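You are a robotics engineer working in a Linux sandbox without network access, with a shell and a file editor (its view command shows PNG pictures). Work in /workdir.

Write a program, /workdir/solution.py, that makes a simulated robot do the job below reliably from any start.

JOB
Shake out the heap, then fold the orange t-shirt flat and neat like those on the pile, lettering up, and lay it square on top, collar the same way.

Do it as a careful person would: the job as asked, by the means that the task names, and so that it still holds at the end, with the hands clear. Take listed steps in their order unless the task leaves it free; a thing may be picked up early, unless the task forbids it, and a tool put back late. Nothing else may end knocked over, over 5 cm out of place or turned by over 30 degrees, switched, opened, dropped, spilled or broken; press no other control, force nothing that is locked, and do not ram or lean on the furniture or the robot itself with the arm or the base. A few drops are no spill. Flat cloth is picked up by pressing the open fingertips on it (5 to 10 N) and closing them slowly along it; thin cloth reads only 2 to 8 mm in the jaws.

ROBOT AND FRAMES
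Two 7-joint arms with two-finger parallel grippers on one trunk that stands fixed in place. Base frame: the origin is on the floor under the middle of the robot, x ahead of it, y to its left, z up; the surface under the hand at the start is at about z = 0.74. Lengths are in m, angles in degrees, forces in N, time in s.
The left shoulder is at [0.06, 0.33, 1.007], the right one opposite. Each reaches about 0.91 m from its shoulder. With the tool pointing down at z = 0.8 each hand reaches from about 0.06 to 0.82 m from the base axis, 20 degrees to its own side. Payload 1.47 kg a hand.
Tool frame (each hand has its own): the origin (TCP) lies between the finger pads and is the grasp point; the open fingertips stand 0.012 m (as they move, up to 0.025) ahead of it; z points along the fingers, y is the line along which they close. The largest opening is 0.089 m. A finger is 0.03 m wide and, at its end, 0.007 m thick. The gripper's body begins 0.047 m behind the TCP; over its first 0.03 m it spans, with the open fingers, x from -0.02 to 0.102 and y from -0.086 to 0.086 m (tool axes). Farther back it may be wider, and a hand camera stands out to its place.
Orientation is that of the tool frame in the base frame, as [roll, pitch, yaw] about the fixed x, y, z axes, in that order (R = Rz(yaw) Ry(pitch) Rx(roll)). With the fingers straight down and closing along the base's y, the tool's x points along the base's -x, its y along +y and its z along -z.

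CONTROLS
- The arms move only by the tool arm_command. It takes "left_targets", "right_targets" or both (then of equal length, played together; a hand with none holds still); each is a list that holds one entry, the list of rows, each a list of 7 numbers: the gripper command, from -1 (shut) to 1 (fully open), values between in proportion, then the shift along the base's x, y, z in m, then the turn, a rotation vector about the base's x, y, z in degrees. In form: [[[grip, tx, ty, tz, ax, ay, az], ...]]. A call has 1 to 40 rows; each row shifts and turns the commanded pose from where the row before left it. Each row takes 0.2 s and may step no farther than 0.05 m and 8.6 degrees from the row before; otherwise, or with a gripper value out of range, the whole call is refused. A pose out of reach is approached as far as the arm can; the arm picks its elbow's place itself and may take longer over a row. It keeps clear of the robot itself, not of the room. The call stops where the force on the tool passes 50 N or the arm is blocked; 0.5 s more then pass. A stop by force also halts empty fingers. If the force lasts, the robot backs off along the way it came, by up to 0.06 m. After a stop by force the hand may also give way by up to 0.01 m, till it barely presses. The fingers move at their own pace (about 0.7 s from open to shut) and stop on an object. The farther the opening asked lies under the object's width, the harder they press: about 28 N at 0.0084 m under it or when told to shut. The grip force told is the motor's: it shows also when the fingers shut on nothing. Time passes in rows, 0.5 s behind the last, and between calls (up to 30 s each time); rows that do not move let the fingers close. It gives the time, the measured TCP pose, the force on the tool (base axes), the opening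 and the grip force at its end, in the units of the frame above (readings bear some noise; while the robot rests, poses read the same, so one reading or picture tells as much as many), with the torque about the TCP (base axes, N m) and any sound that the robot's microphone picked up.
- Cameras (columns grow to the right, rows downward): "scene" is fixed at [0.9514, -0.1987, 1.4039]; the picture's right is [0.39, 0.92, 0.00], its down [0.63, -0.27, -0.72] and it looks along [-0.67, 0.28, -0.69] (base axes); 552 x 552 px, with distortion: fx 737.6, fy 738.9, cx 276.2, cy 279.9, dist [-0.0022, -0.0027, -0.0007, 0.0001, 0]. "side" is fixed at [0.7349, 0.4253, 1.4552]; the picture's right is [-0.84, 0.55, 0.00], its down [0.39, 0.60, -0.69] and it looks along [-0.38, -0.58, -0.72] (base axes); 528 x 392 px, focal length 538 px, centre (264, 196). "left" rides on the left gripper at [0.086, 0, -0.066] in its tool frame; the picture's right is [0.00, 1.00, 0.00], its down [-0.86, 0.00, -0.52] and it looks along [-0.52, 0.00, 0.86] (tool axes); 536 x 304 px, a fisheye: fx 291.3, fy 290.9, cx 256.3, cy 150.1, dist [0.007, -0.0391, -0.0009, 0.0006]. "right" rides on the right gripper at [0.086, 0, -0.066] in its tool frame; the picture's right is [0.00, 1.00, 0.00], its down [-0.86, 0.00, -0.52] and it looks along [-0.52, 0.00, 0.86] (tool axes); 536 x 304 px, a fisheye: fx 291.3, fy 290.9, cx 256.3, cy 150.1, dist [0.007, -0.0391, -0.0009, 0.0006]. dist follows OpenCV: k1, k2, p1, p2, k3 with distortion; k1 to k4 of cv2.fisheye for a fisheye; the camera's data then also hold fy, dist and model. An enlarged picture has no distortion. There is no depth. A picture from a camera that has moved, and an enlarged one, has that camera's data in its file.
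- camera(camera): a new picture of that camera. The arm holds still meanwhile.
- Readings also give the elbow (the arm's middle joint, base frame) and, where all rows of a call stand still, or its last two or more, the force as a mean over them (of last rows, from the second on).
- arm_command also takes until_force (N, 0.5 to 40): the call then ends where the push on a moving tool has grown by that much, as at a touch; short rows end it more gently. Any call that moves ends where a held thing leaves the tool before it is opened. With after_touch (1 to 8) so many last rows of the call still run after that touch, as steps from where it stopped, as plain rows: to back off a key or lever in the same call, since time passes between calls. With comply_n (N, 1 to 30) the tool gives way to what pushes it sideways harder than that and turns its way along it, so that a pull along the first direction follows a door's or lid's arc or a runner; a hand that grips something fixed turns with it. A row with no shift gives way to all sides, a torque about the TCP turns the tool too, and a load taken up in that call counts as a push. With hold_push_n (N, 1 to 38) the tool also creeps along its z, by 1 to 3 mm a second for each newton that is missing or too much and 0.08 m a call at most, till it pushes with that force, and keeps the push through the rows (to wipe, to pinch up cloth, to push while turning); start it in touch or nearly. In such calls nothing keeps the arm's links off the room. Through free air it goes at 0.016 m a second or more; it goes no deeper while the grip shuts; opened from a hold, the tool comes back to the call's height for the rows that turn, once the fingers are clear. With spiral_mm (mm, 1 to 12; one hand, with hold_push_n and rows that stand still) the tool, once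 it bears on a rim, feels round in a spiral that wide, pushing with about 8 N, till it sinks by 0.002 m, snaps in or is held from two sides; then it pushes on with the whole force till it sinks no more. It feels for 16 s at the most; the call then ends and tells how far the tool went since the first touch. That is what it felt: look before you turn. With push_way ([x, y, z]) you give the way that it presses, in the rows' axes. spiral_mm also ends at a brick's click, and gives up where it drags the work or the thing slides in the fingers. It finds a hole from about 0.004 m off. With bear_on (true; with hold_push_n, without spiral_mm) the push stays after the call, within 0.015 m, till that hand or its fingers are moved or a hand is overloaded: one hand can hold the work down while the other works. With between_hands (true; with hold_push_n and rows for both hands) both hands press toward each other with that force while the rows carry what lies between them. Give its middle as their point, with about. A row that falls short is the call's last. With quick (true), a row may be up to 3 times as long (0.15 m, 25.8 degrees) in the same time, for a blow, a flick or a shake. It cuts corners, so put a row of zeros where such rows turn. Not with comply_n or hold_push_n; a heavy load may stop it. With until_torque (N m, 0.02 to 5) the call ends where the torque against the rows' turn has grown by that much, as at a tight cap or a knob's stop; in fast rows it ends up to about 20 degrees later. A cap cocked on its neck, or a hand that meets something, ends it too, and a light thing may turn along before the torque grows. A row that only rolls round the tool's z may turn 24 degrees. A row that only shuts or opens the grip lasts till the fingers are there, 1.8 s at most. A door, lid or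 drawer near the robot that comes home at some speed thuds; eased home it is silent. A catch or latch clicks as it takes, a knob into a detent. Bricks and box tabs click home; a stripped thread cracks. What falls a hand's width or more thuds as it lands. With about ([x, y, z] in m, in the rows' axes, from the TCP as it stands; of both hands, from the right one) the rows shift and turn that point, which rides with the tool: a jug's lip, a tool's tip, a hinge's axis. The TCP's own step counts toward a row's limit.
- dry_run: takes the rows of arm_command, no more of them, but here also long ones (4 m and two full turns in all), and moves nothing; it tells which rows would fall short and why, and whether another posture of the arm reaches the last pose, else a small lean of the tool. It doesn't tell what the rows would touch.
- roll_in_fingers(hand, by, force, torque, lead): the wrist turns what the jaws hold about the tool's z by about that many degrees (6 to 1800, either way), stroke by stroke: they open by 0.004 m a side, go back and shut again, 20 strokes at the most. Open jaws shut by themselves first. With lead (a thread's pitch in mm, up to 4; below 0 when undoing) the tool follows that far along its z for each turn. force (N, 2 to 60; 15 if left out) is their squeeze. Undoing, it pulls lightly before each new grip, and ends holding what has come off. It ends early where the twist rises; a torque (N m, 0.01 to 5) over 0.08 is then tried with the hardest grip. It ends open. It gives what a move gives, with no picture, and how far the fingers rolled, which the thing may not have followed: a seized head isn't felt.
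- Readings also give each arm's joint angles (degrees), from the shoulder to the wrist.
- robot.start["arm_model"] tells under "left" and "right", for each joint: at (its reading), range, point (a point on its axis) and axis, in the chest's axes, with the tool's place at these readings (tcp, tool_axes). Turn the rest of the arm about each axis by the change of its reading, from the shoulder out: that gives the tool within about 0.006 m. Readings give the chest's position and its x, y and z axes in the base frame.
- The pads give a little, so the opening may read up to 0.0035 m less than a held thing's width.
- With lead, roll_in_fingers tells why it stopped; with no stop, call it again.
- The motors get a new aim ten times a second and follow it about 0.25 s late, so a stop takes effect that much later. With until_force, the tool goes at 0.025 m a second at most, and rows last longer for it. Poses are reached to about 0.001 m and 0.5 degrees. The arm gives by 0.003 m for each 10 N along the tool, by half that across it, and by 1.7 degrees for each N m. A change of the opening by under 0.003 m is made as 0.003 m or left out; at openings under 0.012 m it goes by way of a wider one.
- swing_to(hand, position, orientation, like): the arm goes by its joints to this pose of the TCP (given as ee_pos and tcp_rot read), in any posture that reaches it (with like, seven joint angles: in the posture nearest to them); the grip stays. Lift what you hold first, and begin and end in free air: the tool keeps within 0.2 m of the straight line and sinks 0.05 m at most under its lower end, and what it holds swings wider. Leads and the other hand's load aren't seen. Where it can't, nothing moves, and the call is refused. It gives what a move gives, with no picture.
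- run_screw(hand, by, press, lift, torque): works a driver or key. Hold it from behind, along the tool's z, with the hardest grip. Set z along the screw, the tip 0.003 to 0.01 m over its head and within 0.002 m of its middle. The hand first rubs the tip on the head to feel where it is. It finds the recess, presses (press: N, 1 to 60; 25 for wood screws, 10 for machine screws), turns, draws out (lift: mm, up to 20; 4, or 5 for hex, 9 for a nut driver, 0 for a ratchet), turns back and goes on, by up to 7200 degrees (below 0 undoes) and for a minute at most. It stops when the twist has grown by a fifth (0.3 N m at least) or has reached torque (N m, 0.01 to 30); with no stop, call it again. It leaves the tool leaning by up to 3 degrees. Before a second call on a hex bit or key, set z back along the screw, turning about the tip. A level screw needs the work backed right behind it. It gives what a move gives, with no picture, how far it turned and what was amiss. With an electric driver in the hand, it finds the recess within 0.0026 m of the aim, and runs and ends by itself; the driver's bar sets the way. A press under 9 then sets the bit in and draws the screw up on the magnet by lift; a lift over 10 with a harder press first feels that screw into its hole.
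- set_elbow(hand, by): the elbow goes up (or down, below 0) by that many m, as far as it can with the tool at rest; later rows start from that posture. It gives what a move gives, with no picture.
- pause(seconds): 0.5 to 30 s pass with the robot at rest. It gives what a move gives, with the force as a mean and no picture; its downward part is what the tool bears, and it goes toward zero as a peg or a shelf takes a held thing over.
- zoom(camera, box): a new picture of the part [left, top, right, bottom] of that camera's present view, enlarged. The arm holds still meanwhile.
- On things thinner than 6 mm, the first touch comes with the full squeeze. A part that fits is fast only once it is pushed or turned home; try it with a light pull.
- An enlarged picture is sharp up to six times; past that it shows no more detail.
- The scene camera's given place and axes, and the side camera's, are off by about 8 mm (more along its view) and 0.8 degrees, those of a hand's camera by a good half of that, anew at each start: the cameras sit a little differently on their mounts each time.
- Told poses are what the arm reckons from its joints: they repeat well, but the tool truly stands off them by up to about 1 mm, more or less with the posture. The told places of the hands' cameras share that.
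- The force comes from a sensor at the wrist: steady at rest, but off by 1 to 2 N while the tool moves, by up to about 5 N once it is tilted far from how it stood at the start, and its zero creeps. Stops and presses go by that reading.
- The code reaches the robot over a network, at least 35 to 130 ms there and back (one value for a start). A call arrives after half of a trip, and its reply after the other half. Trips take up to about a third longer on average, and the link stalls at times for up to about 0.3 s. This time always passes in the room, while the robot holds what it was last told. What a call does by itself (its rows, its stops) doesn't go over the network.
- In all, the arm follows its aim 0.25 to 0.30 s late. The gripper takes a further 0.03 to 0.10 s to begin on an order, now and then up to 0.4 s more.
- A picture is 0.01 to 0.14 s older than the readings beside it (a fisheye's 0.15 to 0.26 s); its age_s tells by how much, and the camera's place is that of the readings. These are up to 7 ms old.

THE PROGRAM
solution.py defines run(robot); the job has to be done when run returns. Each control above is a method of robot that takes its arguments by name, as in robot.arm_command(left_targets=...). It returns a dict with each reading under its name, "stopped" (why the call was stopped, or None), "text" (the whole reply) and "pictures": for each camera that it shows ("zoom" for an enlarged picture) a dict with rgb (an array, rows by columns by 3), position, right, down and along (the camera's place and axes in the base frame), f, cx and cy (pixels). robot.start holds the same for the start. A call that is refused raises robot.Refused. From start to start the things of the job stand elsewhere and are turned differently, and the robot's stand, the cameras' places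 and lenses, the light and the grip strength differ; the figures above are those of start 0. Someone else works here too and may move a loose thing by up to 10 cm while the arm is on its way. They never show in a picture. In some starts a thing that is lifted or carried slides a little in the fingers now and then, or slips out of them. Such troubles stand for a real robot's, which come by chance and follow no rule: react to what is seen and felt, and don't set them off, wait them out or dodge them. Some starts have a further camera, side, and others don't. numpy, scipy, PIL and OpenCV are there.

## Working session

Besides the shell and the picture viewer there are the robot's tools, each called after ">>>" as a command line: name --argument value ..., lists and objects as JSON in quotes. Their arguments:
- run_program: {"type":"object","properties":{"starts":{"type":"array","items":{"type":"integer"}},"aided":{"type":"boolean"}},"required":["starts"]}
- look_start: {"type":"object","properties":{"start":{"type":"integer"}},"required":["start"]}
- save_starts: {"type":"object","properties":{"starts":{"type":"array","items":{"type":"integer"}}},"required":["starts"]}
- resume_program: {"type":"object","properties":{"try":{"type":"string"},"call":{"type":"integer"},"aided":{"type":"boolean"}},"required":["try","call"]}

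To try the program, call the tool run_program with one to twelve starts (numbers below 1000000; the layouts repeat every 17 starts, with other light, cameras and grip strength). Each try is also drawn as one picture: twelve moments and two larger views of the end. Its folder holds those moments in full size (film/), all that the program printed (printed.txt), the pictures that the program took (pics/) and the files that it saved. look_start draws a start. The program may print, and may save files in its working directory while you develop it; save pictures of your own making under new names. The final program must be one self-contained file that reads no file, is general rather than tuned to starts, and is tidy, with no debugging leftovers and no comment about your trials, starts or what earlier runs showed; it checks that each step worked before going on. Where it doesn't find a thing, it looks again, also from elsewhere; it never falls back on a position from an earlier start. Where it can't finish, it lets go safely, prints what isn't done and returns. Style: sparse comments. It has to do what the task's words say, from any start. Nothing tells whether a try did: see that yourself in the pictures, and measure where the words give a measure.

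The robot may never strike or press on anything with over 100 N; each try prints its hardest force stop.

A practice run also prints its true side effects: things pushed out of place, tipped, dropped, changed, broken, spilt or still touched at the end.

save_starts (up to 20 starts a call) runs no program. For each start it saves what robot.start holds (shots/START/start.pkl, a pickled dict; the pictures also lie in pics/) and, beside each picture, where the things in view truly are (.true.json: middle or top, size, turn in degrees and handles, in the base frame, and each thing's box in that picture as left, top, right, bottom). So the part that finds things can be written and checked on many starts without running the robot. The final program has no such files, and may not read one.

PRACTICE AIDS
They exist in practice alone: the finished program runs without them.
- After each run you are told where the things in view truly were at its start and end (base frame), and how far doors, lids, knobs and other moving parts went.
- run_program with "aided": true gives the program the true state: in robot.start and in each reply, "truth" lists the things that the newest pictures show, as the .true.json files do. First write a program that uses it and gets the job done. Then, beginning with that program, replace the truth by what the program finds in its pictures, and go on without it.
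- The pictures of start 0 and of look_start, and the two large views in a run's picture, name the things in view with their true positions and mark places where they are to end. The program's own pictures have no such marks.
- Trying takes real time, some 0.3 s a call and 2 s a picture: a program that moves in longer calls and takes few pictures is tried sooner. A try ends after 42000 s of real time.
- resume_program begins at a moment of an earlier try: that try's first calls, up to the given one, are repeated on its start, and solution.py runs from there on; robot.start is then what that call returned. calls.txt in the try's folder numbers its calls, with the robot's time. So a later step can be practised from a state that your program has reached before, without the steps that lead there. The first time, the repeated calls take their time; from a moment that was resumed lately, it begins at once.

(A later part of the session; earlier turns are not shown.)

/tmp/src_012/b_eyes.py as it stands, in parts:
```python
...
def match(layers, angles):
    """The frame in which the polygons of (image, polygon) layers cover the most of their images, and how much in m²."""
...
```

```bash
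cd /workdir && cat > dev/story.py <<'E'
"""story.py RUN starts: one line per step"""
import sys,re
for n in sys.argv[2:]:
    print('== s',n); t=0; k=0; out=[]
    for line in open(f'/workdir/runs/{sys.argv[1]}_start{n}/log.txt'):
        line=line.rstrip(); m=re.match(r'\[(\d+) t=(\S+)\]',line)
        if m: k,t=int(m[1]),float(m[2])
        w=line.split()
        if line.startswith('> ') and w[1] in ('pick_up','lay_doubled','spread','fold_side','stack','recover'): out.append(f'{t:.0f}s/c{k}:{w[1]}'+(f'({w[-1]})' if w[1] in('lay_doubled',) else ''))
        elif line.startswith('  = take_lowest'): out.append('L'+w[2])
        elif line.startswith('  = Doubled'): out.append('miss'+re.search(r"'miss': ([\d.]+)",line)[1])
        elif line.startswith('TROUBLE'): out.append('<'+line[11:]+'>')
        elif line.startswith(('  = faults','STACKED','TIME UP','variant','Traceback')): out.append(line.strip())
        elif 'STOP' in line and 'as much as was asked' not in line: out.append(line[:150])
    print('   ',' '.join(out))
E
python3 dev/story.py 012 17 18 19 20 22 23 26 27 29 30 32 33; python3 dev/turns.py 012 17 18 19 20 22 23 26 27 29 30 32 33 | cut -c1-170
```

```text
== s 17
    variant 0.006 15s/c11:pick_up L0.424 L0.6 L0.574 [37 t=77.8] arm_command 7 {} STOP stopped in row 7 (left hand): the held thing left the tool; the commanded pose is now the measured one <untangle : stopped in row 7 (left hand): the held thing left the tool; the commanded pose is now the measured one> 78s/c37:recover L0.524 L0.564 116s/c54:lay_doubled(0.525)) miss0.021 128s/c58:pick_up L0.562 L0.594 176s/c78:lay_doubled(0.524)) miss0.008 191s/c83:spread <__init__ : the shirt doesn't lie flat with its print up> 223s/c92:spread 252s/c100:fold_side 276s/c107:fold_side TIME UP
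== s 18
    variant 0.0 16s/c11:pick_up L0.432 L0.592 60s/c28:lay_doubled(0.531)) miss0.018 71s/c32:pick_up L0.532 L0.6 117s/c49:lay_doubled(0.553)) miss0.008 130s/c53:spread 156s/c62:fold_side 177s/c68:fold_side 201s/c76:stack = faults [0.54, 1.48, 0.168, 2.068] <stack : the shirt doesn't lie neat and square on the pile> STACKED the shirt doesn't lie neat and square on the pile 234s/c90:recover 245s/c98:pick_up L0.514 L0.6 TIME UP
== s 19
    variant 0.006 17s/c11:pick_up L0.428 L0.6 54s/c28:lay_doubled(0.533)) miss0.01 67s/c32:spread <ends : the shirt isn't smooth> 91s/c41:spread 120s/c49:fold_side 143s/c55:fold_side 159s/c61:stack = faults [0.868, 1.259, 0.114, 0.909] <stack : the shirt doesn't lie neat and square on the pile> STACKED the shirt doesn't lie neat and square on the pile 197s/c75:recover 206s/c83:pick_up L0.548 L0.6 264s/c103:lay_doubled(0.56)) miss0.012 278s/c108:spread TIME UP
== s 20
    variant 0.0 15s/c11:pick_up L0.43 L0.58 59s/c28:lay_doubled(0.501)) miss0.003 71s/c32:pick_up L0.536 L0.59 L0.6 142s/c59:lay_doubled(0.491)) miss0.015 155s/c63:pick_up L0.586 190s/c73:lay_doubled(0.535)) miss0.009 205s/c78:spread 231s/c87:fold_side 252s/c93:fold_side 271s/c99:stack TIME UP
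== s 22
    variant 0.0 15s/c10:pick_up L0.43 L0.6 59s/c27:lay_doubled(0.596)) miss0.005 71s/c31:spread 99s/c40:fold_side 120s/c46:fold_side 140s/c52:stack = faults [0.457, 0.312, 0.699, 0.305] STACKED None
== s 23
    variant 0.006 17s/c11:pick_up L0.448 L0.6 56s/c28:lay_doubled(0.528)) miss0.011 68s/c32:spread 99s/c41:fold_side <edge : an edge isn't straight> 120s/c47:fold_side 142s/c53:fold_side 158s/c59:stack = faults [0.745, 0.248, 0.64, 0.229] STACKED None
== s 26
    variant 0.0 17s/c11:pick_up L0.434 L0.6 63s/c28:lay_doubled(0.525)) miss0.021 76s/c32:pick_up L0.57 106s/c42:lay_doubled(0.531)) miss0.007 120s/c46:spread 145s/c55:fold_side 167s/c61:fold_side 187s/c67:stack = faults [0.525, 0.098, 0.058, 0.7] STACKED None
== s 27
    variant 0.006 16s/c10:pick_up L0.45 L0.6 61s/c27:lay_doubled(0.605)) miss0.006 73s/c31:spread 104s/c40:fold_side 123s/c46:fold_side 138s/c52:stack = faults [0.962, 1.724, 0.33, 1.74] <stack : the shirt doesn't lie neat and square on the pile> STACKED the shirt doesn't lie neat and square on the pile 175s/c66:recover 184s/c74:pick_up L0.578 [83 t=217.1] arm_command 7 {} STOP stopped in row 7 (right hand): the held thing left the tool; the commanded pose is now the measured one <untangle : stopped in row 7 (right hand): the held thing left the tool; the commanded pose is now the measured one> 217s/c83:recover L0.6 [92 t=235.5] arm_command 7 {} STOP stopped in row 7 (right hand): the held thing left the tool; the commanded pose is now the measured one <untangle : stopped in row 7 (right hand): the held thing left the tool; the commanded pose is now the measured one> 236s/c92:recover 244s/c97:pick_up L0.45 TIME UP
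== s 29
    variant 0.006 18s/c11:pick_up L0.446 L0.554 66s/c28:lay_doubled(0.513)) miss0.015 78s/c32:pick_up L0.576 L0.572 134s/c52:lay_doubled(0.512)) miss0.007 147s/c57:spread 172s/c66:fold_side 190s/c72:fold_side 209s/c78:stack = faults [1.268, 0.213, 0.53, 0.556] <stack : the shirt doesn't lie neat and square on the pile> STACKED the shirt doesn't lie neat and square on the pile 247s/c94:recover 256s/c101:pick_up L0.512 TIME UP
== s 30
    variant 0.0 19s/c11:pick_up L0.576 54s/c21:lay_doubled(0.545)) miss0.006 67s/c25:spread 90s/c33:fold_side 114s/c40:fold_side 136s/c46:stack = faults [0.725, 0.637, 0.423, 0.134] STACKED None
== s 32
    variant 0.0 14s/c11:pick_up L0.41 L0.6 58s/c28:lay_doubled(0.538)) miss0.013 70s/c32:spread <ends : the shirt isn't smooth> 102s/c41:spread <ends : the shirt isn't smooth> 132s/c49:spread 161s/c57:fold_side <edge : an edge isn't straight> 184s/c64:fold_side <edge : an edge isn't straight> 201s/c70:fold_side <edge : an edge isn't straight> 223s/c77:fold_side <edge : an edge isn't straight> 244s/c83:fold_side 268s/c90:fold_side TIME UP
== s 33
    variant 0.006 14s/c11:pick_up L0.496 L0.6 53s/c28:lay_doubled(0.549)) miss0.014 64s/c32:spread 94s/c41:fold_side 120s/c47:fold_side 141s/c54:stack = faults [1.23, 0.744, 0.329, 0.382] <stack : the shirt doesn't lie neat and square on the pile> STACKED the shirt doesn't lie neat and square on the pile 168s/c65:recover 175s/c72:pick_up L0.3 L0.458 L0.562 L0.542 250s/c106:lay_doubled(0.506)) miss0.027 263s/c111:pick_up L0.458 TIME UP
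== s 17
  c19 t=38 r holds [S2:28] w=8.4 L=0.424 -> l takes [S1:21] w=6.5
  c26 t=56 l holds [S1:22 H2:86] w=5.1 L=0.6 -> r takes [S2:45] w=6.5  span 0.432
  c36 t=75 r holds [H1:124] w=4.1 L=0.574 -> l takes [S1:20 H2:29] w=7.6
    TROUBLE in untangle : stopped in row 7 (left hand): the held thing left the tool; the commanded pose is now the measured one
  c45 t=95 r holds [H1:135] w=4.1 L=0.524 -> l takes [S1:24 H2:47] w=5.1
  c52 t=110 l holds [S1:19 H2:26] w=4.3 L=0.564 -> r takes [S2:7] w=4.1  span 0.525
    'miss': 0.021, 'held': [[-0.175, 0.0], [0.208, 0.39]], [0.017, 0.195], 135.519), 'fit': [-0.04, 0, -0.07]}
  c66 t=152 r holds [H1:11] w=4.1 L=0.562 -> l takes [NK:18] w=8.1  span 0.481
  c76 t=171 l holds [NK:6] w=7.3 L=0.594 -> r takes [H1:13] w=4.1  span 0.524
    'miss': 0.008, 'held': [[-0.175, 0.0], [0.102, 0.458]], [-0.037, 0.229], 148.852), 'fit': [0.02, -0.06, -0.055]}
== s 18
  c19 t=40 r holds [S2:25] w=8.2 L=0.432 -> l takes [S1:20 H2:53] w=6.8
  c26 t=55 l holds [S1:15 H2:68] w=4.8 L=0.592 -> r takes [S2:17] w=8.5  span 0.531
    'miss': 0.018, 'held': [[-0.175, 0.0], [0.148, 0.435]], [-0.013, 0.218], 143.405), 'fit': [0.01, -0.12, -0.07]}
  c40 t=96 r holds [H1:23] w=3.7 L=0.532 -> l takes [S1:21 NK:31] w=4.4
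  c47 t=112 l holds [S1:13] w=3.7 L=0.6 -> r takes [H1:23] w=4.1  span 0.553
    'miss': 0.008, 'held': [[-0.175, 0.0], [0.268, 0.345]], [0.047, 0.172], 127.911), 'fit': [0.02, -0.12, -0.024]}
  c106 t=266 l holds [NK:62] w=4.8 L=0.514 -> r takes [H1:16] w=4.4
  c113 t=280 r holds [H1:15] w=4.4 L=0.6 -> l takes [NK:75 S1:80] w=8.5
== s 19
  c19 t=36 r holds [S2:26] w=7.6 L=0.428 -> l takes [S1:19] w=4.6
  c26 t=48 l holds [S1:20] w=4.2 L=0.6 -> r takes [H1:14 S2:46] w=7.2  span 0.533
    'miss': 0.01, 'held': [[-0.175, 0.0], [0.268, 0.345]], [0.047, 0.172], 127.911), 'fit': [-0.04, 0.06, -0.07]}
  c91 t=232 l holds [NK:76 S1:84] w=5.7 L=0.548 -> r takes [H1:14] w=4.6  span 0.486
  c101 t=258 r holds [H1:11] w=4.6 L=0.6 -> l takes [S1:58 NK:65] w=6.5  span 0.560
    'miss': 0.012, 'held': [[-0.175, 0.0], [0.148, 0.435]], [-0.013, 0.218], 143.405), 'fit': [0.04, -0.12, 0.003]}
== s 20
  c19 t=40 r holds [S2:26] w=8.0 L=0.43 -> l takes [S1:19] w=6.0
  c26 t=54 l holds [S1:19] w=4.4 L=0.58 -> r takes [S2:24] w=4.4  span 0.501
    'miss': 0.003, 'held': [[-0.268, 0.345], [0.268, 0.345]], [0.0, 0.345], 90.0), 'fit': [0.0, 0, -0.041]}
  c40 t=97 r holds [H1:24] w=4.8 L=0.536 -> l takes [S1:25] w=5.2
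  c47 t=116 l holds [S1:31] w=4.0 L=0.59 -> r takes [H1:35] w=4.4  span 0.480
  c57 t=137 r holds [H1:98] w=4.0 L=0.6 -> l takes [S1:16] w=6.4  span 0.491
    'miss': 0.015, 'held': [[-0.175, 0.0], [0.208, 0.39]], [0.017, 0.195], 135.519), 'fit': [-0.04, 0, -0.068]}
  c71 t=184 r holds [S2:10] w=2.8 L=0.586 -> l takes [H2:25 S1:53] w=6.8  span 0.535
    'miss': 0.009, 'held': [[-0.175, 0.0], [0.268, 0.345]], [0.047, 0.172], -52.089), 'fit': [0.02, 0.06, -0.022]}
== s 22
  c18 t=39 r holds [S2:24] w=8.4 L=0.43 -> l takes [S1:13] w=3.6
  c25 t=53 l holds [S1:11] w=3.2 L=0.6 -> r takes [H1:17] w=4.0  span 0.596
    'miss': 0.005, 'held': [[-0.175, 0.0], [0.268, 0.345]], [0.047, 0.172], 127.911), 'fit': [0.01, -0.12, -0.009]}
== s 23
  c19 t=36 r holds [S2:27] w=7.5 L=0.448 -> l takes [H2:33 S1:75] w=4.0
  c26 t=52 l holds [H2:27] w=3.5 L=0.6 -> r takes [S2:21] w=4.7  span 0.528
    'miss': 0.011, 'held': [[-0.175, 0.0], [0.208, 0.39]], [0.017, 0.195], -44.481), 'fit': [0.02, 0.12, 0.014]}
== s 26
  c19 t=40 r holds [S2:27] w=8.4 L=0.434 -> l takes [S1:22 H2:30] w=7.2
  c26 t=58 l holds [H2:30 S1:32] w=4.4 L=0.6 -> r takes [S2:17] w=4.4  span 0.525
    'miss': 0.021, 'held': [[-0.175, 0.0], [0.102, 0.458]], [-0.037, 0.229], 148.852), 'fit': [0.0, 0, -0.07]}
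  c40 t=101 r holds [H1:16] w=3.6 L=0.57 -> l takes [S1:27] w=5.1  span 0.531
    'miss': 0.007, 'held': [[-0.175, 0.0], [0.268, 0.345]], [0.047, 0.172], 127.911), 'fit': [0.0, -0.12, -0.03]}
== s 27
  c18 t=40 r holds [S2:31] w=7.7 L=0.45 -> l takes [S1:14] w=4.1
  c25 t=55 l holds [S1:3] w=4.1 L=0.6 -> r takes [H1:20] w=4.1  span 0.605
    'miss': 0.006, 'held': [[-0.175, 0.0], [0.268, 0.345]], [0.047, 0.172], 127.911), 'fit': [-0.01, -0.06, -0.016]}
  c82 t=214 l holds [NK:53] w=3.1 L=0.578 -> r takes [H1:51 H2:89] w=8.4
    TROUBLE in untangle : stopped in row 7 (right hand): the held thing left the tool; the commanded pose is now the measured one
  c91 t=233 l holds [NK:54] w=3.1 L=0.6 -> r takes [S2:70 H2:84] w=4.1
    TROUBLE in untangle : stopped in row 7 (right hand): the held thing left the tool; the commanded pose is now the measured one
  c105 t=276 l holds [S1:137] w=3.1 L=0.45 -> r takes [S2:18] w=4.3
== s 29
  c19 t=43 r holds [S2:29] w=8.6 L=0.446 -> l takes [S1:24 H2:36] w=4.3
  c26 t=60 l holds [S1:19] w=3.9 L=0.554 -> r takes [S2:15 H1:22] w=7.4  span 0.513
    'miss': 0.015, 'held': [[-0.175, 0.0], [0.148, 0.435]], [-0.013, 0.218], -36.595), 'fit': [-0.04, 0.12, -0.064]}
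  c40 t=102 r holds [H2:10] w=3.1 L=0.576 -> l takes [NK:34 S2:38] w=4.3  span 0.486
  c50 t=128 l holds [NK:16] w=3.9 L=0.572 -> r takes [H2:11] w=3.9  span 0.512
    'miss': 0.007, 'held': [[-0.175, 0.0], [0.055, 0.48]], [-0.06, 0.24], 154.398), 'fit': [0.0, -0.06, -0.029]}
  c109 t=283 l holds [NK:85] w=3.1 L=0.512 -> r takes [H1:12] w=3.9
== s 30
  c19 t=49 r holds [S1:13] w=6.3 L=0.576 -> l takes [H1:20] w=6.9  span 0.545
    'miss': 0.006, 'held': [[-0.175, 0.0], [0.268, 0.345]], [0.047, 0.172], -52.089), 'fit': [0.01, 0.06, -0.023]}
== s 32
  c19 t=39 r holds [S2:29] w=7.6 L=0.41 -> l takes [S1:13 H2:82] w=4.3
  c26 t=53 l holds [S1:13] w=3.6 L=0.6 -> r takes [H1:13 S2:52] w=8.8  span 0.538
    'miss': 0.013, 'held': [[-0.175, 0.0], [0.208, 0.39]], [0.017, 0.195], 135.519), 'fit': [-0.04, 0, -0.058]}
== s 33
  c19 t=34 r holds [S1:10] w=4.5 L=0.496 -> l takes [H1:19] w=4.8
  c26 t=48 l holds [H1:9] w=4.5 L=0.6 -> r takes [S1:23] w=4.5  span 0.549
    'miss': 0.014, 'held': [[-0.175, 0.0], [0.208, 0.39]], [0.017, 0.195], -44.481), 'fit': [0.01, 0.12, -0.024]}
  c80 t=196 l holds [NK:39 H2:40] w=5.3 L=0.3 -> r takes [S2:63 H1:65] w=3.6
  c87 t=211 r holds [H1:125] w=3.1 L=0.458 -> l takes [NK:21 S1:54] w=6.7
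  c94 t=226 l holds [NK:8] w=5.9 L=0.562 -> r takes [H2:78 H1:78] w=3.9  span 0.487
  c104 t=244 r holds [H1:96] w=3.6 L=0.542 -> l takes [NK:21] w=6.4  span 0.506
    'miss': 0.027, 'held': [[-0.175, 0.0], [0.208, 0.39]], [0.017, 0.195], 135.519), 'fit': [0.02, -0.12, -0.07]}
  c119 t=283 r holds [H1:18] w=4.5 L=0.458 -> l takes [NK:10 S2:85] w=3.9
```

```bash
cd /workdir && python3 dev/packets.py 012 3 18 19 22 23 26 27 29 30 33; for n in 18 19 20 22 23 26 27 29 30 33; do echo "== $n"; sed -n '/^> stack/,/faults/p' runs/012_start$n/log.txt | grep -A2 "hold_push\|arm_command [23][0-9]" | grep -v "^--" | cut -c1-130; done
```

```text
18 corners [[-95, -128], [85, -110], [76, 105], [-105, 92]] neck [ 8. 81.] top 0.838 centre [ -8. -20.] 0.801 0.25
19 corners [[90, -105], [100, 109], [-123, 86], [-94, -117]] neck [-18. 107.] top 0.819 centre [-10. -11.] 0.797 0.28
22 corners [[-99, -126], [94, -116], [97, 87], [-98, 102]] neck [  5. 103.] top 0.819 centre [ -8. -15.] 0.797 0.28
23 corners [[91, -127], [118, 88], [-103, 89], [-98, -125]] neck [ 11. 100.] top 0.824 centre [ -0. -16.] 0.796 0.29
26 corners [[104, -111], [124, 100], [-111, 92], [-89, -120]] neck [  8. 107.] top 0.821 centre [ -1. -12.] 0.796 0.29
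27 corners [[-99, -123], [86, -111], [82, 104], [-115, 82]] neck [ -1. 108.] top 0.82 centre [-11. -15.] 0.797 0.27
29 corners [[106, -107], [85, 91], [-125, 76], [-97, -126]] neck [-1. 98.] top 0.83 centre [-10. -20.] 0.797 0.28
30 corners [[-94, -124], [91, -126], [123, 76], [-98, 88]] neck [11. 95.] top 0.822 centre [  2. -14.] 0.795 0.26
33 corners [[99, -128], [128, 86], [-127, 83], [-102, -116]] neck [  9. 103.] top 0.821 centre [  1. -12.] 0.794 0.3
== 18
[81 t=216.8] arm_command 10 {'hold_push_n': 10} 
    l p=[0.497, 0.01, 0.772] w=0.0088 f=[0.0, 1.2, 12.4] q=[35, 25, 3, 124, -74, 20, 108] room 0.031
    r p=[0.607, 0.014, 0.77] w=0.0071 f=[0.3, -0.8, 9.9] q=[22, 48, 14, 81, -12, 52, 34] room 0.079 gap 0.033
[82 t=223.5] arm_command 28 {} 
    l p=[0.407, 0.469, 0.821] w=0.0082 f=[3.3, -0.1, 5.4] q=[63, -50, -97, 137, -28, 54, -96] room 0.123
    r p=[0.419, 0.348, 0.819] w=0.0065 f=[2.1, 0.3, 3.6] q=[61, 58, 2, 59, -2, 44, 143] room 0.051 gap 0.107
== 19
[66 t=178.5] arm_command 10 {'hold_push_n': 10} 
    l p=[0.477, 0.011, 0.772] w=0.0084 f=[0.3, 1.3, 11.4] q=[32, 23, 6, 127, -80, 20, 111] room 0.031
    r p=[0.587, 0.012, 0.77] w=0.0084 f=[-0.8, 0.2, 9.3] q=[18, 46, 20, 86, -18, 50, 18] room 0.072 gap 0.050
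[67 t=184.9] arm_command 28 {} 
    l p=[0.44, 0.506, 0.821] w=0.0084 f=[2.8, -1.1, 2.8] q=[84, -45, -110, 118, -21, 68, -120] room 0.148
    r p=[0.406, 0.385, 0.819] w=0.0080 f=[1.6, -1.1, 2.9] q=[61, 61, 6, 58, -7, 36, 147] room 0.048 gap 0.127
== 20
[103 t=283.0] arm_command 10 {'hold_push_n': 10} 
    l p=[0.6, -0.03, 0.768] w=0.0084 f=[1.6, -0.3, 9.5] q=[42, 49, -12, 80, 11, 52, 26] room 0.115
    r p=[0.488, -0.026, 0.772] w=0.0080 f=[0.7, -0.3, 11.1] q=[114, 65, -68, 127, 85, 28, -7] room 0.024 gap 0.046
== 22
[58 t=162.7] arm_command 10 {'hold_push_n': 10} 
    l p=[0.492, -0.016, 0.772] w=0.0076 f=[0.6, -0.1, 11.1] q=[28, 27, 13, 121, -76, 25, 109] room 0.046
    r p=[0.603, -0.009, 0.769] w=0.0084 f=[-1.2, -0.5, 9.9] q=[20, 45, 14, 86, -13, 50, 37] room 0.070 gap 0.030
[59 t=169.2] arm_command 27 {} 
    l p=[0.387, 0.409, 0.82] w=0.0072 f=[2.3, 0.6, 4.2] q=[37, -13, -66, 153, 28, 39, -122] room 0.074
    r p=[0.425, 0.294, 0.82] w=0.0080 f=[1.7, 1.5, 4.0] q=[57, 56, 5, 59, -4, 57, 132] room 0.052 gap 0.091
== 23
[64 t=173.1] arm_command 10 {'hold_push_n': 10} 
    l p=[0.587, -0.064, 0.769] w=0.0067 f=[0.5, -0.8, 9.4] q=[43, 50, -8, 76, 8, 54, 34] room 0.102
    r p=[0.474, -0.067, 0.773] w=0.0067 f=[1.0, 0.4, 11.0] q=[115, 59, -68, 134, 94, 24, -23] room 0.030 gap 0.067
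[65 t=178.7] arm_command 24 {} 
    l p=[0.386, 0.449, 0.818] w=0.0067 f=[2.2, -2.3, 4.9] q=[16, -9, -37, 153, -9, 35, 51] room 0.075
    r p=[0.333, 0.336, 0.823] w=0.0060 f=[2.3, 1.4, 2.5] q=[110, 61, -56, 87, 73, 36, -36] room 0.038 gap 0.085
== 26
[73 t=204.9] arm_command 10 {'hold_push_n': 10} 
    l p=[0.497, -0.067, 0.772] w=0.0076 f=[-0.2, 1.0, 13.1] q=[35, 32, 10, 114, -69, 26, 102] room 0.049
    r p=[0.608, -0.066, 0.769] w=0.0065 f=[-0.1, -1.0, 10.6] q=[21, 40, 6, 94, -6, 45, 7] room 0.055 gap 0.023
[74 t=211.0] arm_command 26 {} 
    l p=[0.341, 0.406, 0.819] w=0.0072 f=[1.3, -2.8, 5.2] q=[42, -11, -72, 149, 15, 55, -143] room 0.088
    r p=[0.311, 0.289, 0.818] w=0.0065 f=[1.1, 1.1, 2.9] q=[69, 48, -1, 72, 1, 60, 148] room 0.077 gap 0.081
== 27
[57 t=156.6] arm_command 10 {'hold_push_n': 10} 
    l p=[0.494, -0.014, 0.772] w=0.0077 f=[-1.5, 2.3, 12.9] q=[50, 27, -12, 123, -65, 15, 100] room 0.014
    r p=[0.604, -0.015, 0.769] w=0.0084 f=[0.2, 0.0, 9.3] q=[18, 45, 16, 86, -15, 50, 25] room 0.064 gap 0.040
[58 t=163.0] arm_command 28 {} 
    l p=[0.438, 0.449, 0.821] w=0.0067 f=[2.0, -0.5, 3.4] q=[81, -36, -108, 130, -10, 55, -114] room 0.135
    r p=[0.426, 0.324, 0.818] w=0.0079 f=[2.2, 0.5, 3.8] q=[58, 58, 5, 58, -4, 51, 142] room 0.047 gap 0.106
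== 29
[84 t=226.7] arm_command 10 {'hold_push_n': 10} 
    l p=[0.494, 0.008, 0.772] w=0.0086 f=[0.9, 1.1, 10.7] q=[27, 25, 12, 124, -78, 23, 109] room 0.039
    r p=[0.604, 0.013, 0.769] w=0.0074 f=[0.2, -0.3, 9.8] q=[13, 50, 26, 81, -25, 54, 30] room 0.065 gap 0.046
[85 t=233.3] arm_command 28 {} 
    l p=[0.362, 0.473, 0.821] w=0.0082 f=[3.6, -2.4, 5.8] q=[62, -21, -100, 140, 2, 55, -132] room 0.113
    r p=[0.351, 0.347, 0.818] w=0.0070 f=[1.9, 2.5, 2.4] q=[59, 58, 14, 58, -14, 55, 153] room 0.049 gap 0.103
== 30
[50 t=146.8] arm_command 10 {'hold_push_n': 10} 
    l p=[0.586, -0.008, 0.77] w=0.0079 f=[0.4, -0.5, 9.6] q=[36, 43, -4, 88, 4, 48, 32] room 0.113
    r p=[0.475, -0.01, 0.774] w=0.0076 f=[0.6, -1.7, 11.2] q=[115, 61, -66, 127, 82, 24, -8] room 0.027 gap 0.063
[51 t=153.1] arm_command 27 {} 
    l p=[0.375, 0.434, 0.819] w=0.0079 f=[3.7, 0.0, 6.4] q=[9, -12, -29, 156, -10, 34, 80] room 0.065
    r p=[0.376, 0.316, 0.824] w=0.0073 f=[2.5, 1.1, 4.1] q=[92, 53, -43, 84, 73, 44, -73] room 0.093 gap 0.078
== 33
[58 t=155.4] arm_command 10 {'hold_push_n': 10} 
    l p=[0.584, -0.049, 0.77] w=0.0076 f=[1.2, 0.7, 8.8] q=[41, 48, -8, 80, 7, 52, 32] room 0.114
    r p=[0.472, -0.045, 0.773] w=0.0084 f=[0.6, 0.9, 11.7] q=[118, 65, -70, 132, 91, 30, -14] room 0.012 gap 0.060
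[59 t=161.2] arm_command 25 {} 
    l p=[0.375, 0.399, 0.818] w=0.0076 f=[1.6, 0.0, 3.7] q=[19, -15, -34, 158, -13, 35, 79] room 0.060
    r p=[0.357, 0.275, 0.822] w=0.0076 f=[1.0, 1.2, 2.7] q=[105, 50, -52, 98, 80, 39, -70] room 0.071 gap 0.085
```

View /workdir/v/t.png

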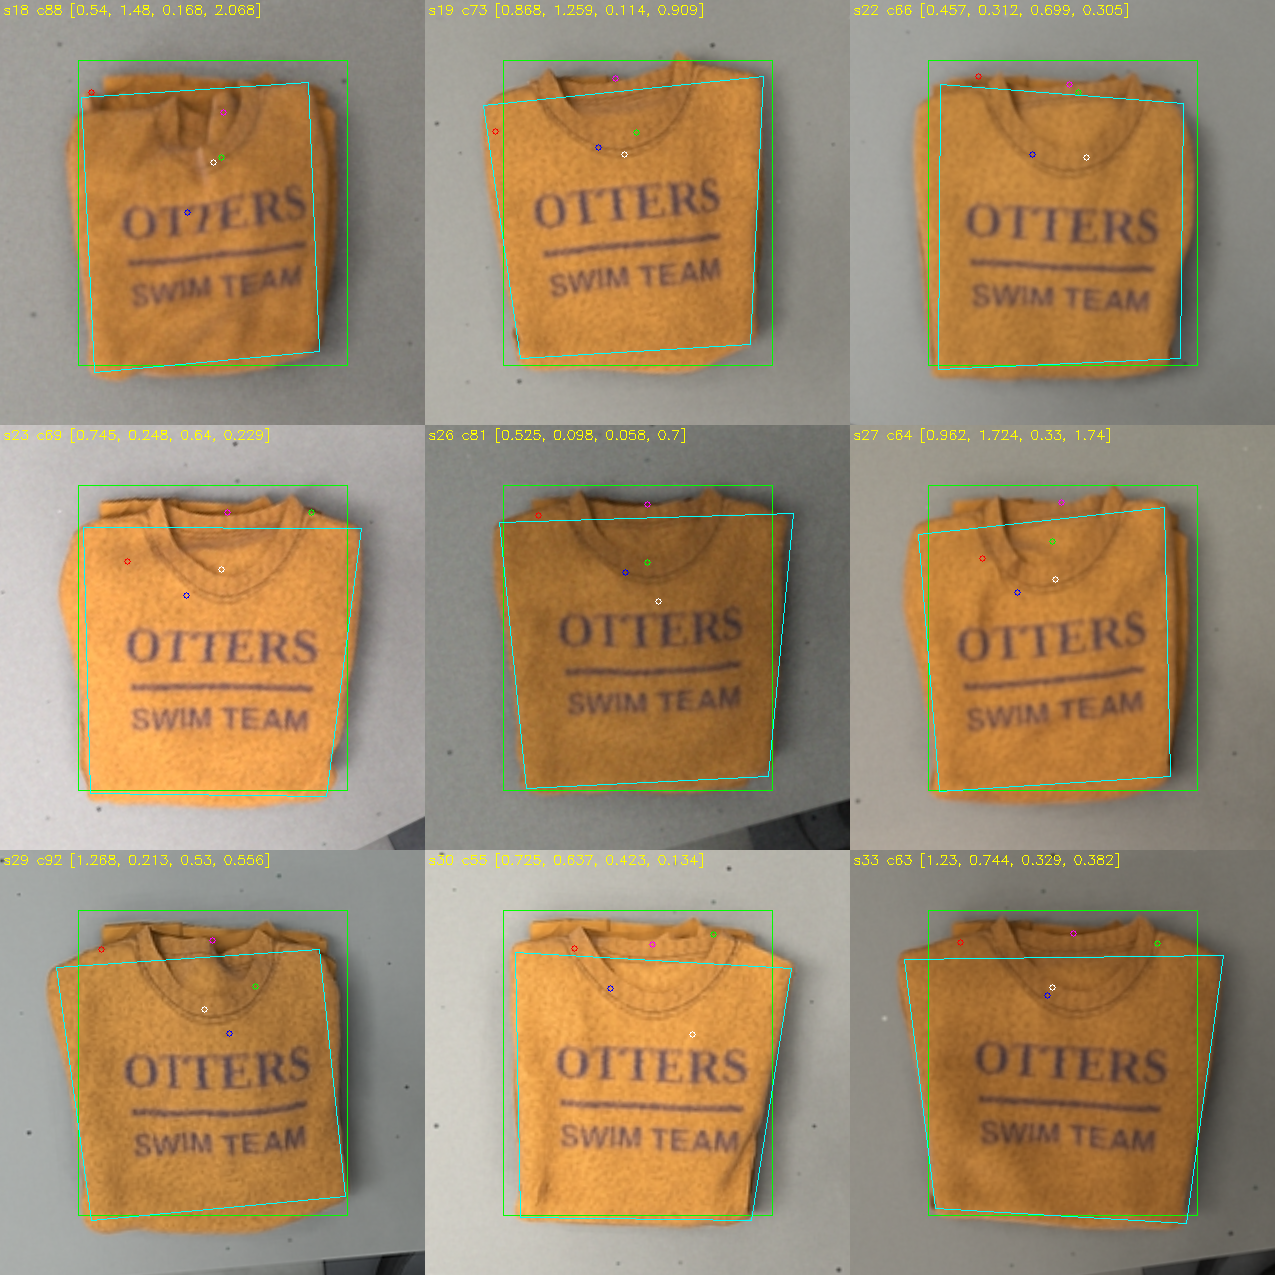

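```bash
cd /workdir && cat dev/hangs.py; cat dev/sides.py; for n in 0 1 4 7 8 11 14 15; do echo $n $(sed -n '/^> stack/,/faults/p' runs/011_start$n/log.txt | grep "camera" | cut -c1-30); done
```

```text
"""hangs.py RUN STEP starts: crops of scene/side pictures between the hands during a step"""
import sys; sys.path.insert(0,'/workdir/dev')
from packets import *
ims=[]; size=float(os.environ.get('S',0.45)); down=float(os.environ.get('D',0.1))
for n in sys.argv[3:]:
    calls,dump,pics,log=load(sys.argv[1],n)
    stage={}; cur=''
    for line in log.splitlines():
        if line.startswith('> ') and line.split()[1] in ('take_lowest','untangle','spread','fold_side','stack','lay_doubled','recover'): cur=line.split()[1]
        if line.startswith('  = faults'): cur=''
        m=re.match(r'\[(\d+) ',line)
        if m: stage[int(m[1])]=cur
    for k,name,kw,p,t in dump:
        if name=='camera' and stage[k]==sys.argv[2] and kw['camera'] in ('scene','side'):
            r=next(c[2] for c in calls[k-1::-1] if 'left_ee_pos' in c[2])
            mid=(np.array(r['left_ee_pos'])+r['right_ee_pos'])/2; mid[2]=max(mid[2]-down,0.76)
            c=kw['camera']; p=p[c]; u,v=project(p,mid); H,W=p['rgb'].shape[:2]
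            if not (0<u<W and 0<v<H): continue
            w=int(size*p['f']/norm(mid-p['position']))
            M=np.array([[1,0,w/2-u],[0,1,w/2-v]])*340/w
            im=cv2.warpAffine(p['rgb'],M,(340,340),flags=cv2.INTER_CUBIC)
            cv2.putText(im,f's{n} c{k} {c}',(3,14),0,0.45,(255,255,0),1); ims.append(im)
show(ims,5)
"""sides.py RUN starts: crops of scene/side pictures round the pile, at the start and after stacking"""
import sys; sys.path.insert(0,'/workdir/dev')
from packets import *
import vis
ims=[]
for n in sys.argv[2:]:
    calls,dump,pics,log=load(sys.argv[1],n); fr=frame_of(n)
    m=re.search(r'\[(\d+) [^\n]*\nSTACKED',log)
    ks=[int(m[1])-1,int(m[1])] if m else []
    for k,name,kw,p,t in dump:
        if k in ks and name=='camera':
            c=kw['camera']; p=p[c]; u,v=project(p,[*fr.origin,0.78]); H,W=p['rgb'].shape[:2]
            if not (20<u<W-20 and 20<v<H-20): continue
            for img in (vis.load(f'/workdir/runs/{sys.argv[1]}_start{n}/pics/000_{c}')['rgb'],p['rgb']):
                im=cv2.resize(cv2.getRectSubPix(img,(260,200),(float(u),float(v))),None,fx=1.7,fy=1.7,interpolation=cv2.INTER_CUBIC)
                cv2.putText(im,f's{n} {c}',(3,14),0,0.45,(255,255,0),1); ims.append(im)
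show(ims,4)
0 [82 t=169.6] camera scene [([[ [83 t=169.6] camera side [([[0 [85 t=171.9] camera scene [([[ [86 t=171.9] camera side [([[0
1 [107 t=223.5] camera scene [([ [108 t=223.5] camera side [([[ [110 t=226.3] camera scene [([ [111 t=226.3] camera side [([[
4 [79 t=155.1] camera scene [([[ [80 t=155.1] camera side [([[0 [82 t=157.3] camera scene [([[ [83 t=157.3] camera side [([[0
7 [80 t=174.8] camera scene [([[ [81 t=174.8] camera side [([[0 [83 t=177.9] camera scene [([[ [84 t=177.9] camera side [([[0
8 [110 t=217.3] camera scene [([ [111 t=217.3] camera side [([[ [113 t=220.3] camera scene [([ [114 t=220.3] camera side [([[
11 [89 t=184.8] camera scene [([[ [90 t=184.8] camera side [([[0 [92 t=187.9] camera scene [([[ [93 t=187.9] camera side [([[0
14 [79 t=168.9] camera scene [([[ [80 t=168.9] camera side [([[0 [82 t=172.1] camera scene [([[ [83 t=172.1] camera side [([[0
15 [113 t=243.6] camera scene [([ [114 t=243.6] camera side [([[ [116 t=245.9] camera scene [([ [117 t=245.9] camera side [([[
```

```bash
cd /workdir && python3 dev/hangs.py 011 stack 0 1 4 7 8 11 14 15; cp v/t.png v/t1.png; python3 dev/sides.py 012 18 19 22 23 26 27 29 30 33; ls -la v/t.png
```

```text
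-rw-r--r-- 1 agent agent 2734806 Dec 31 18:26 v/t.png
```

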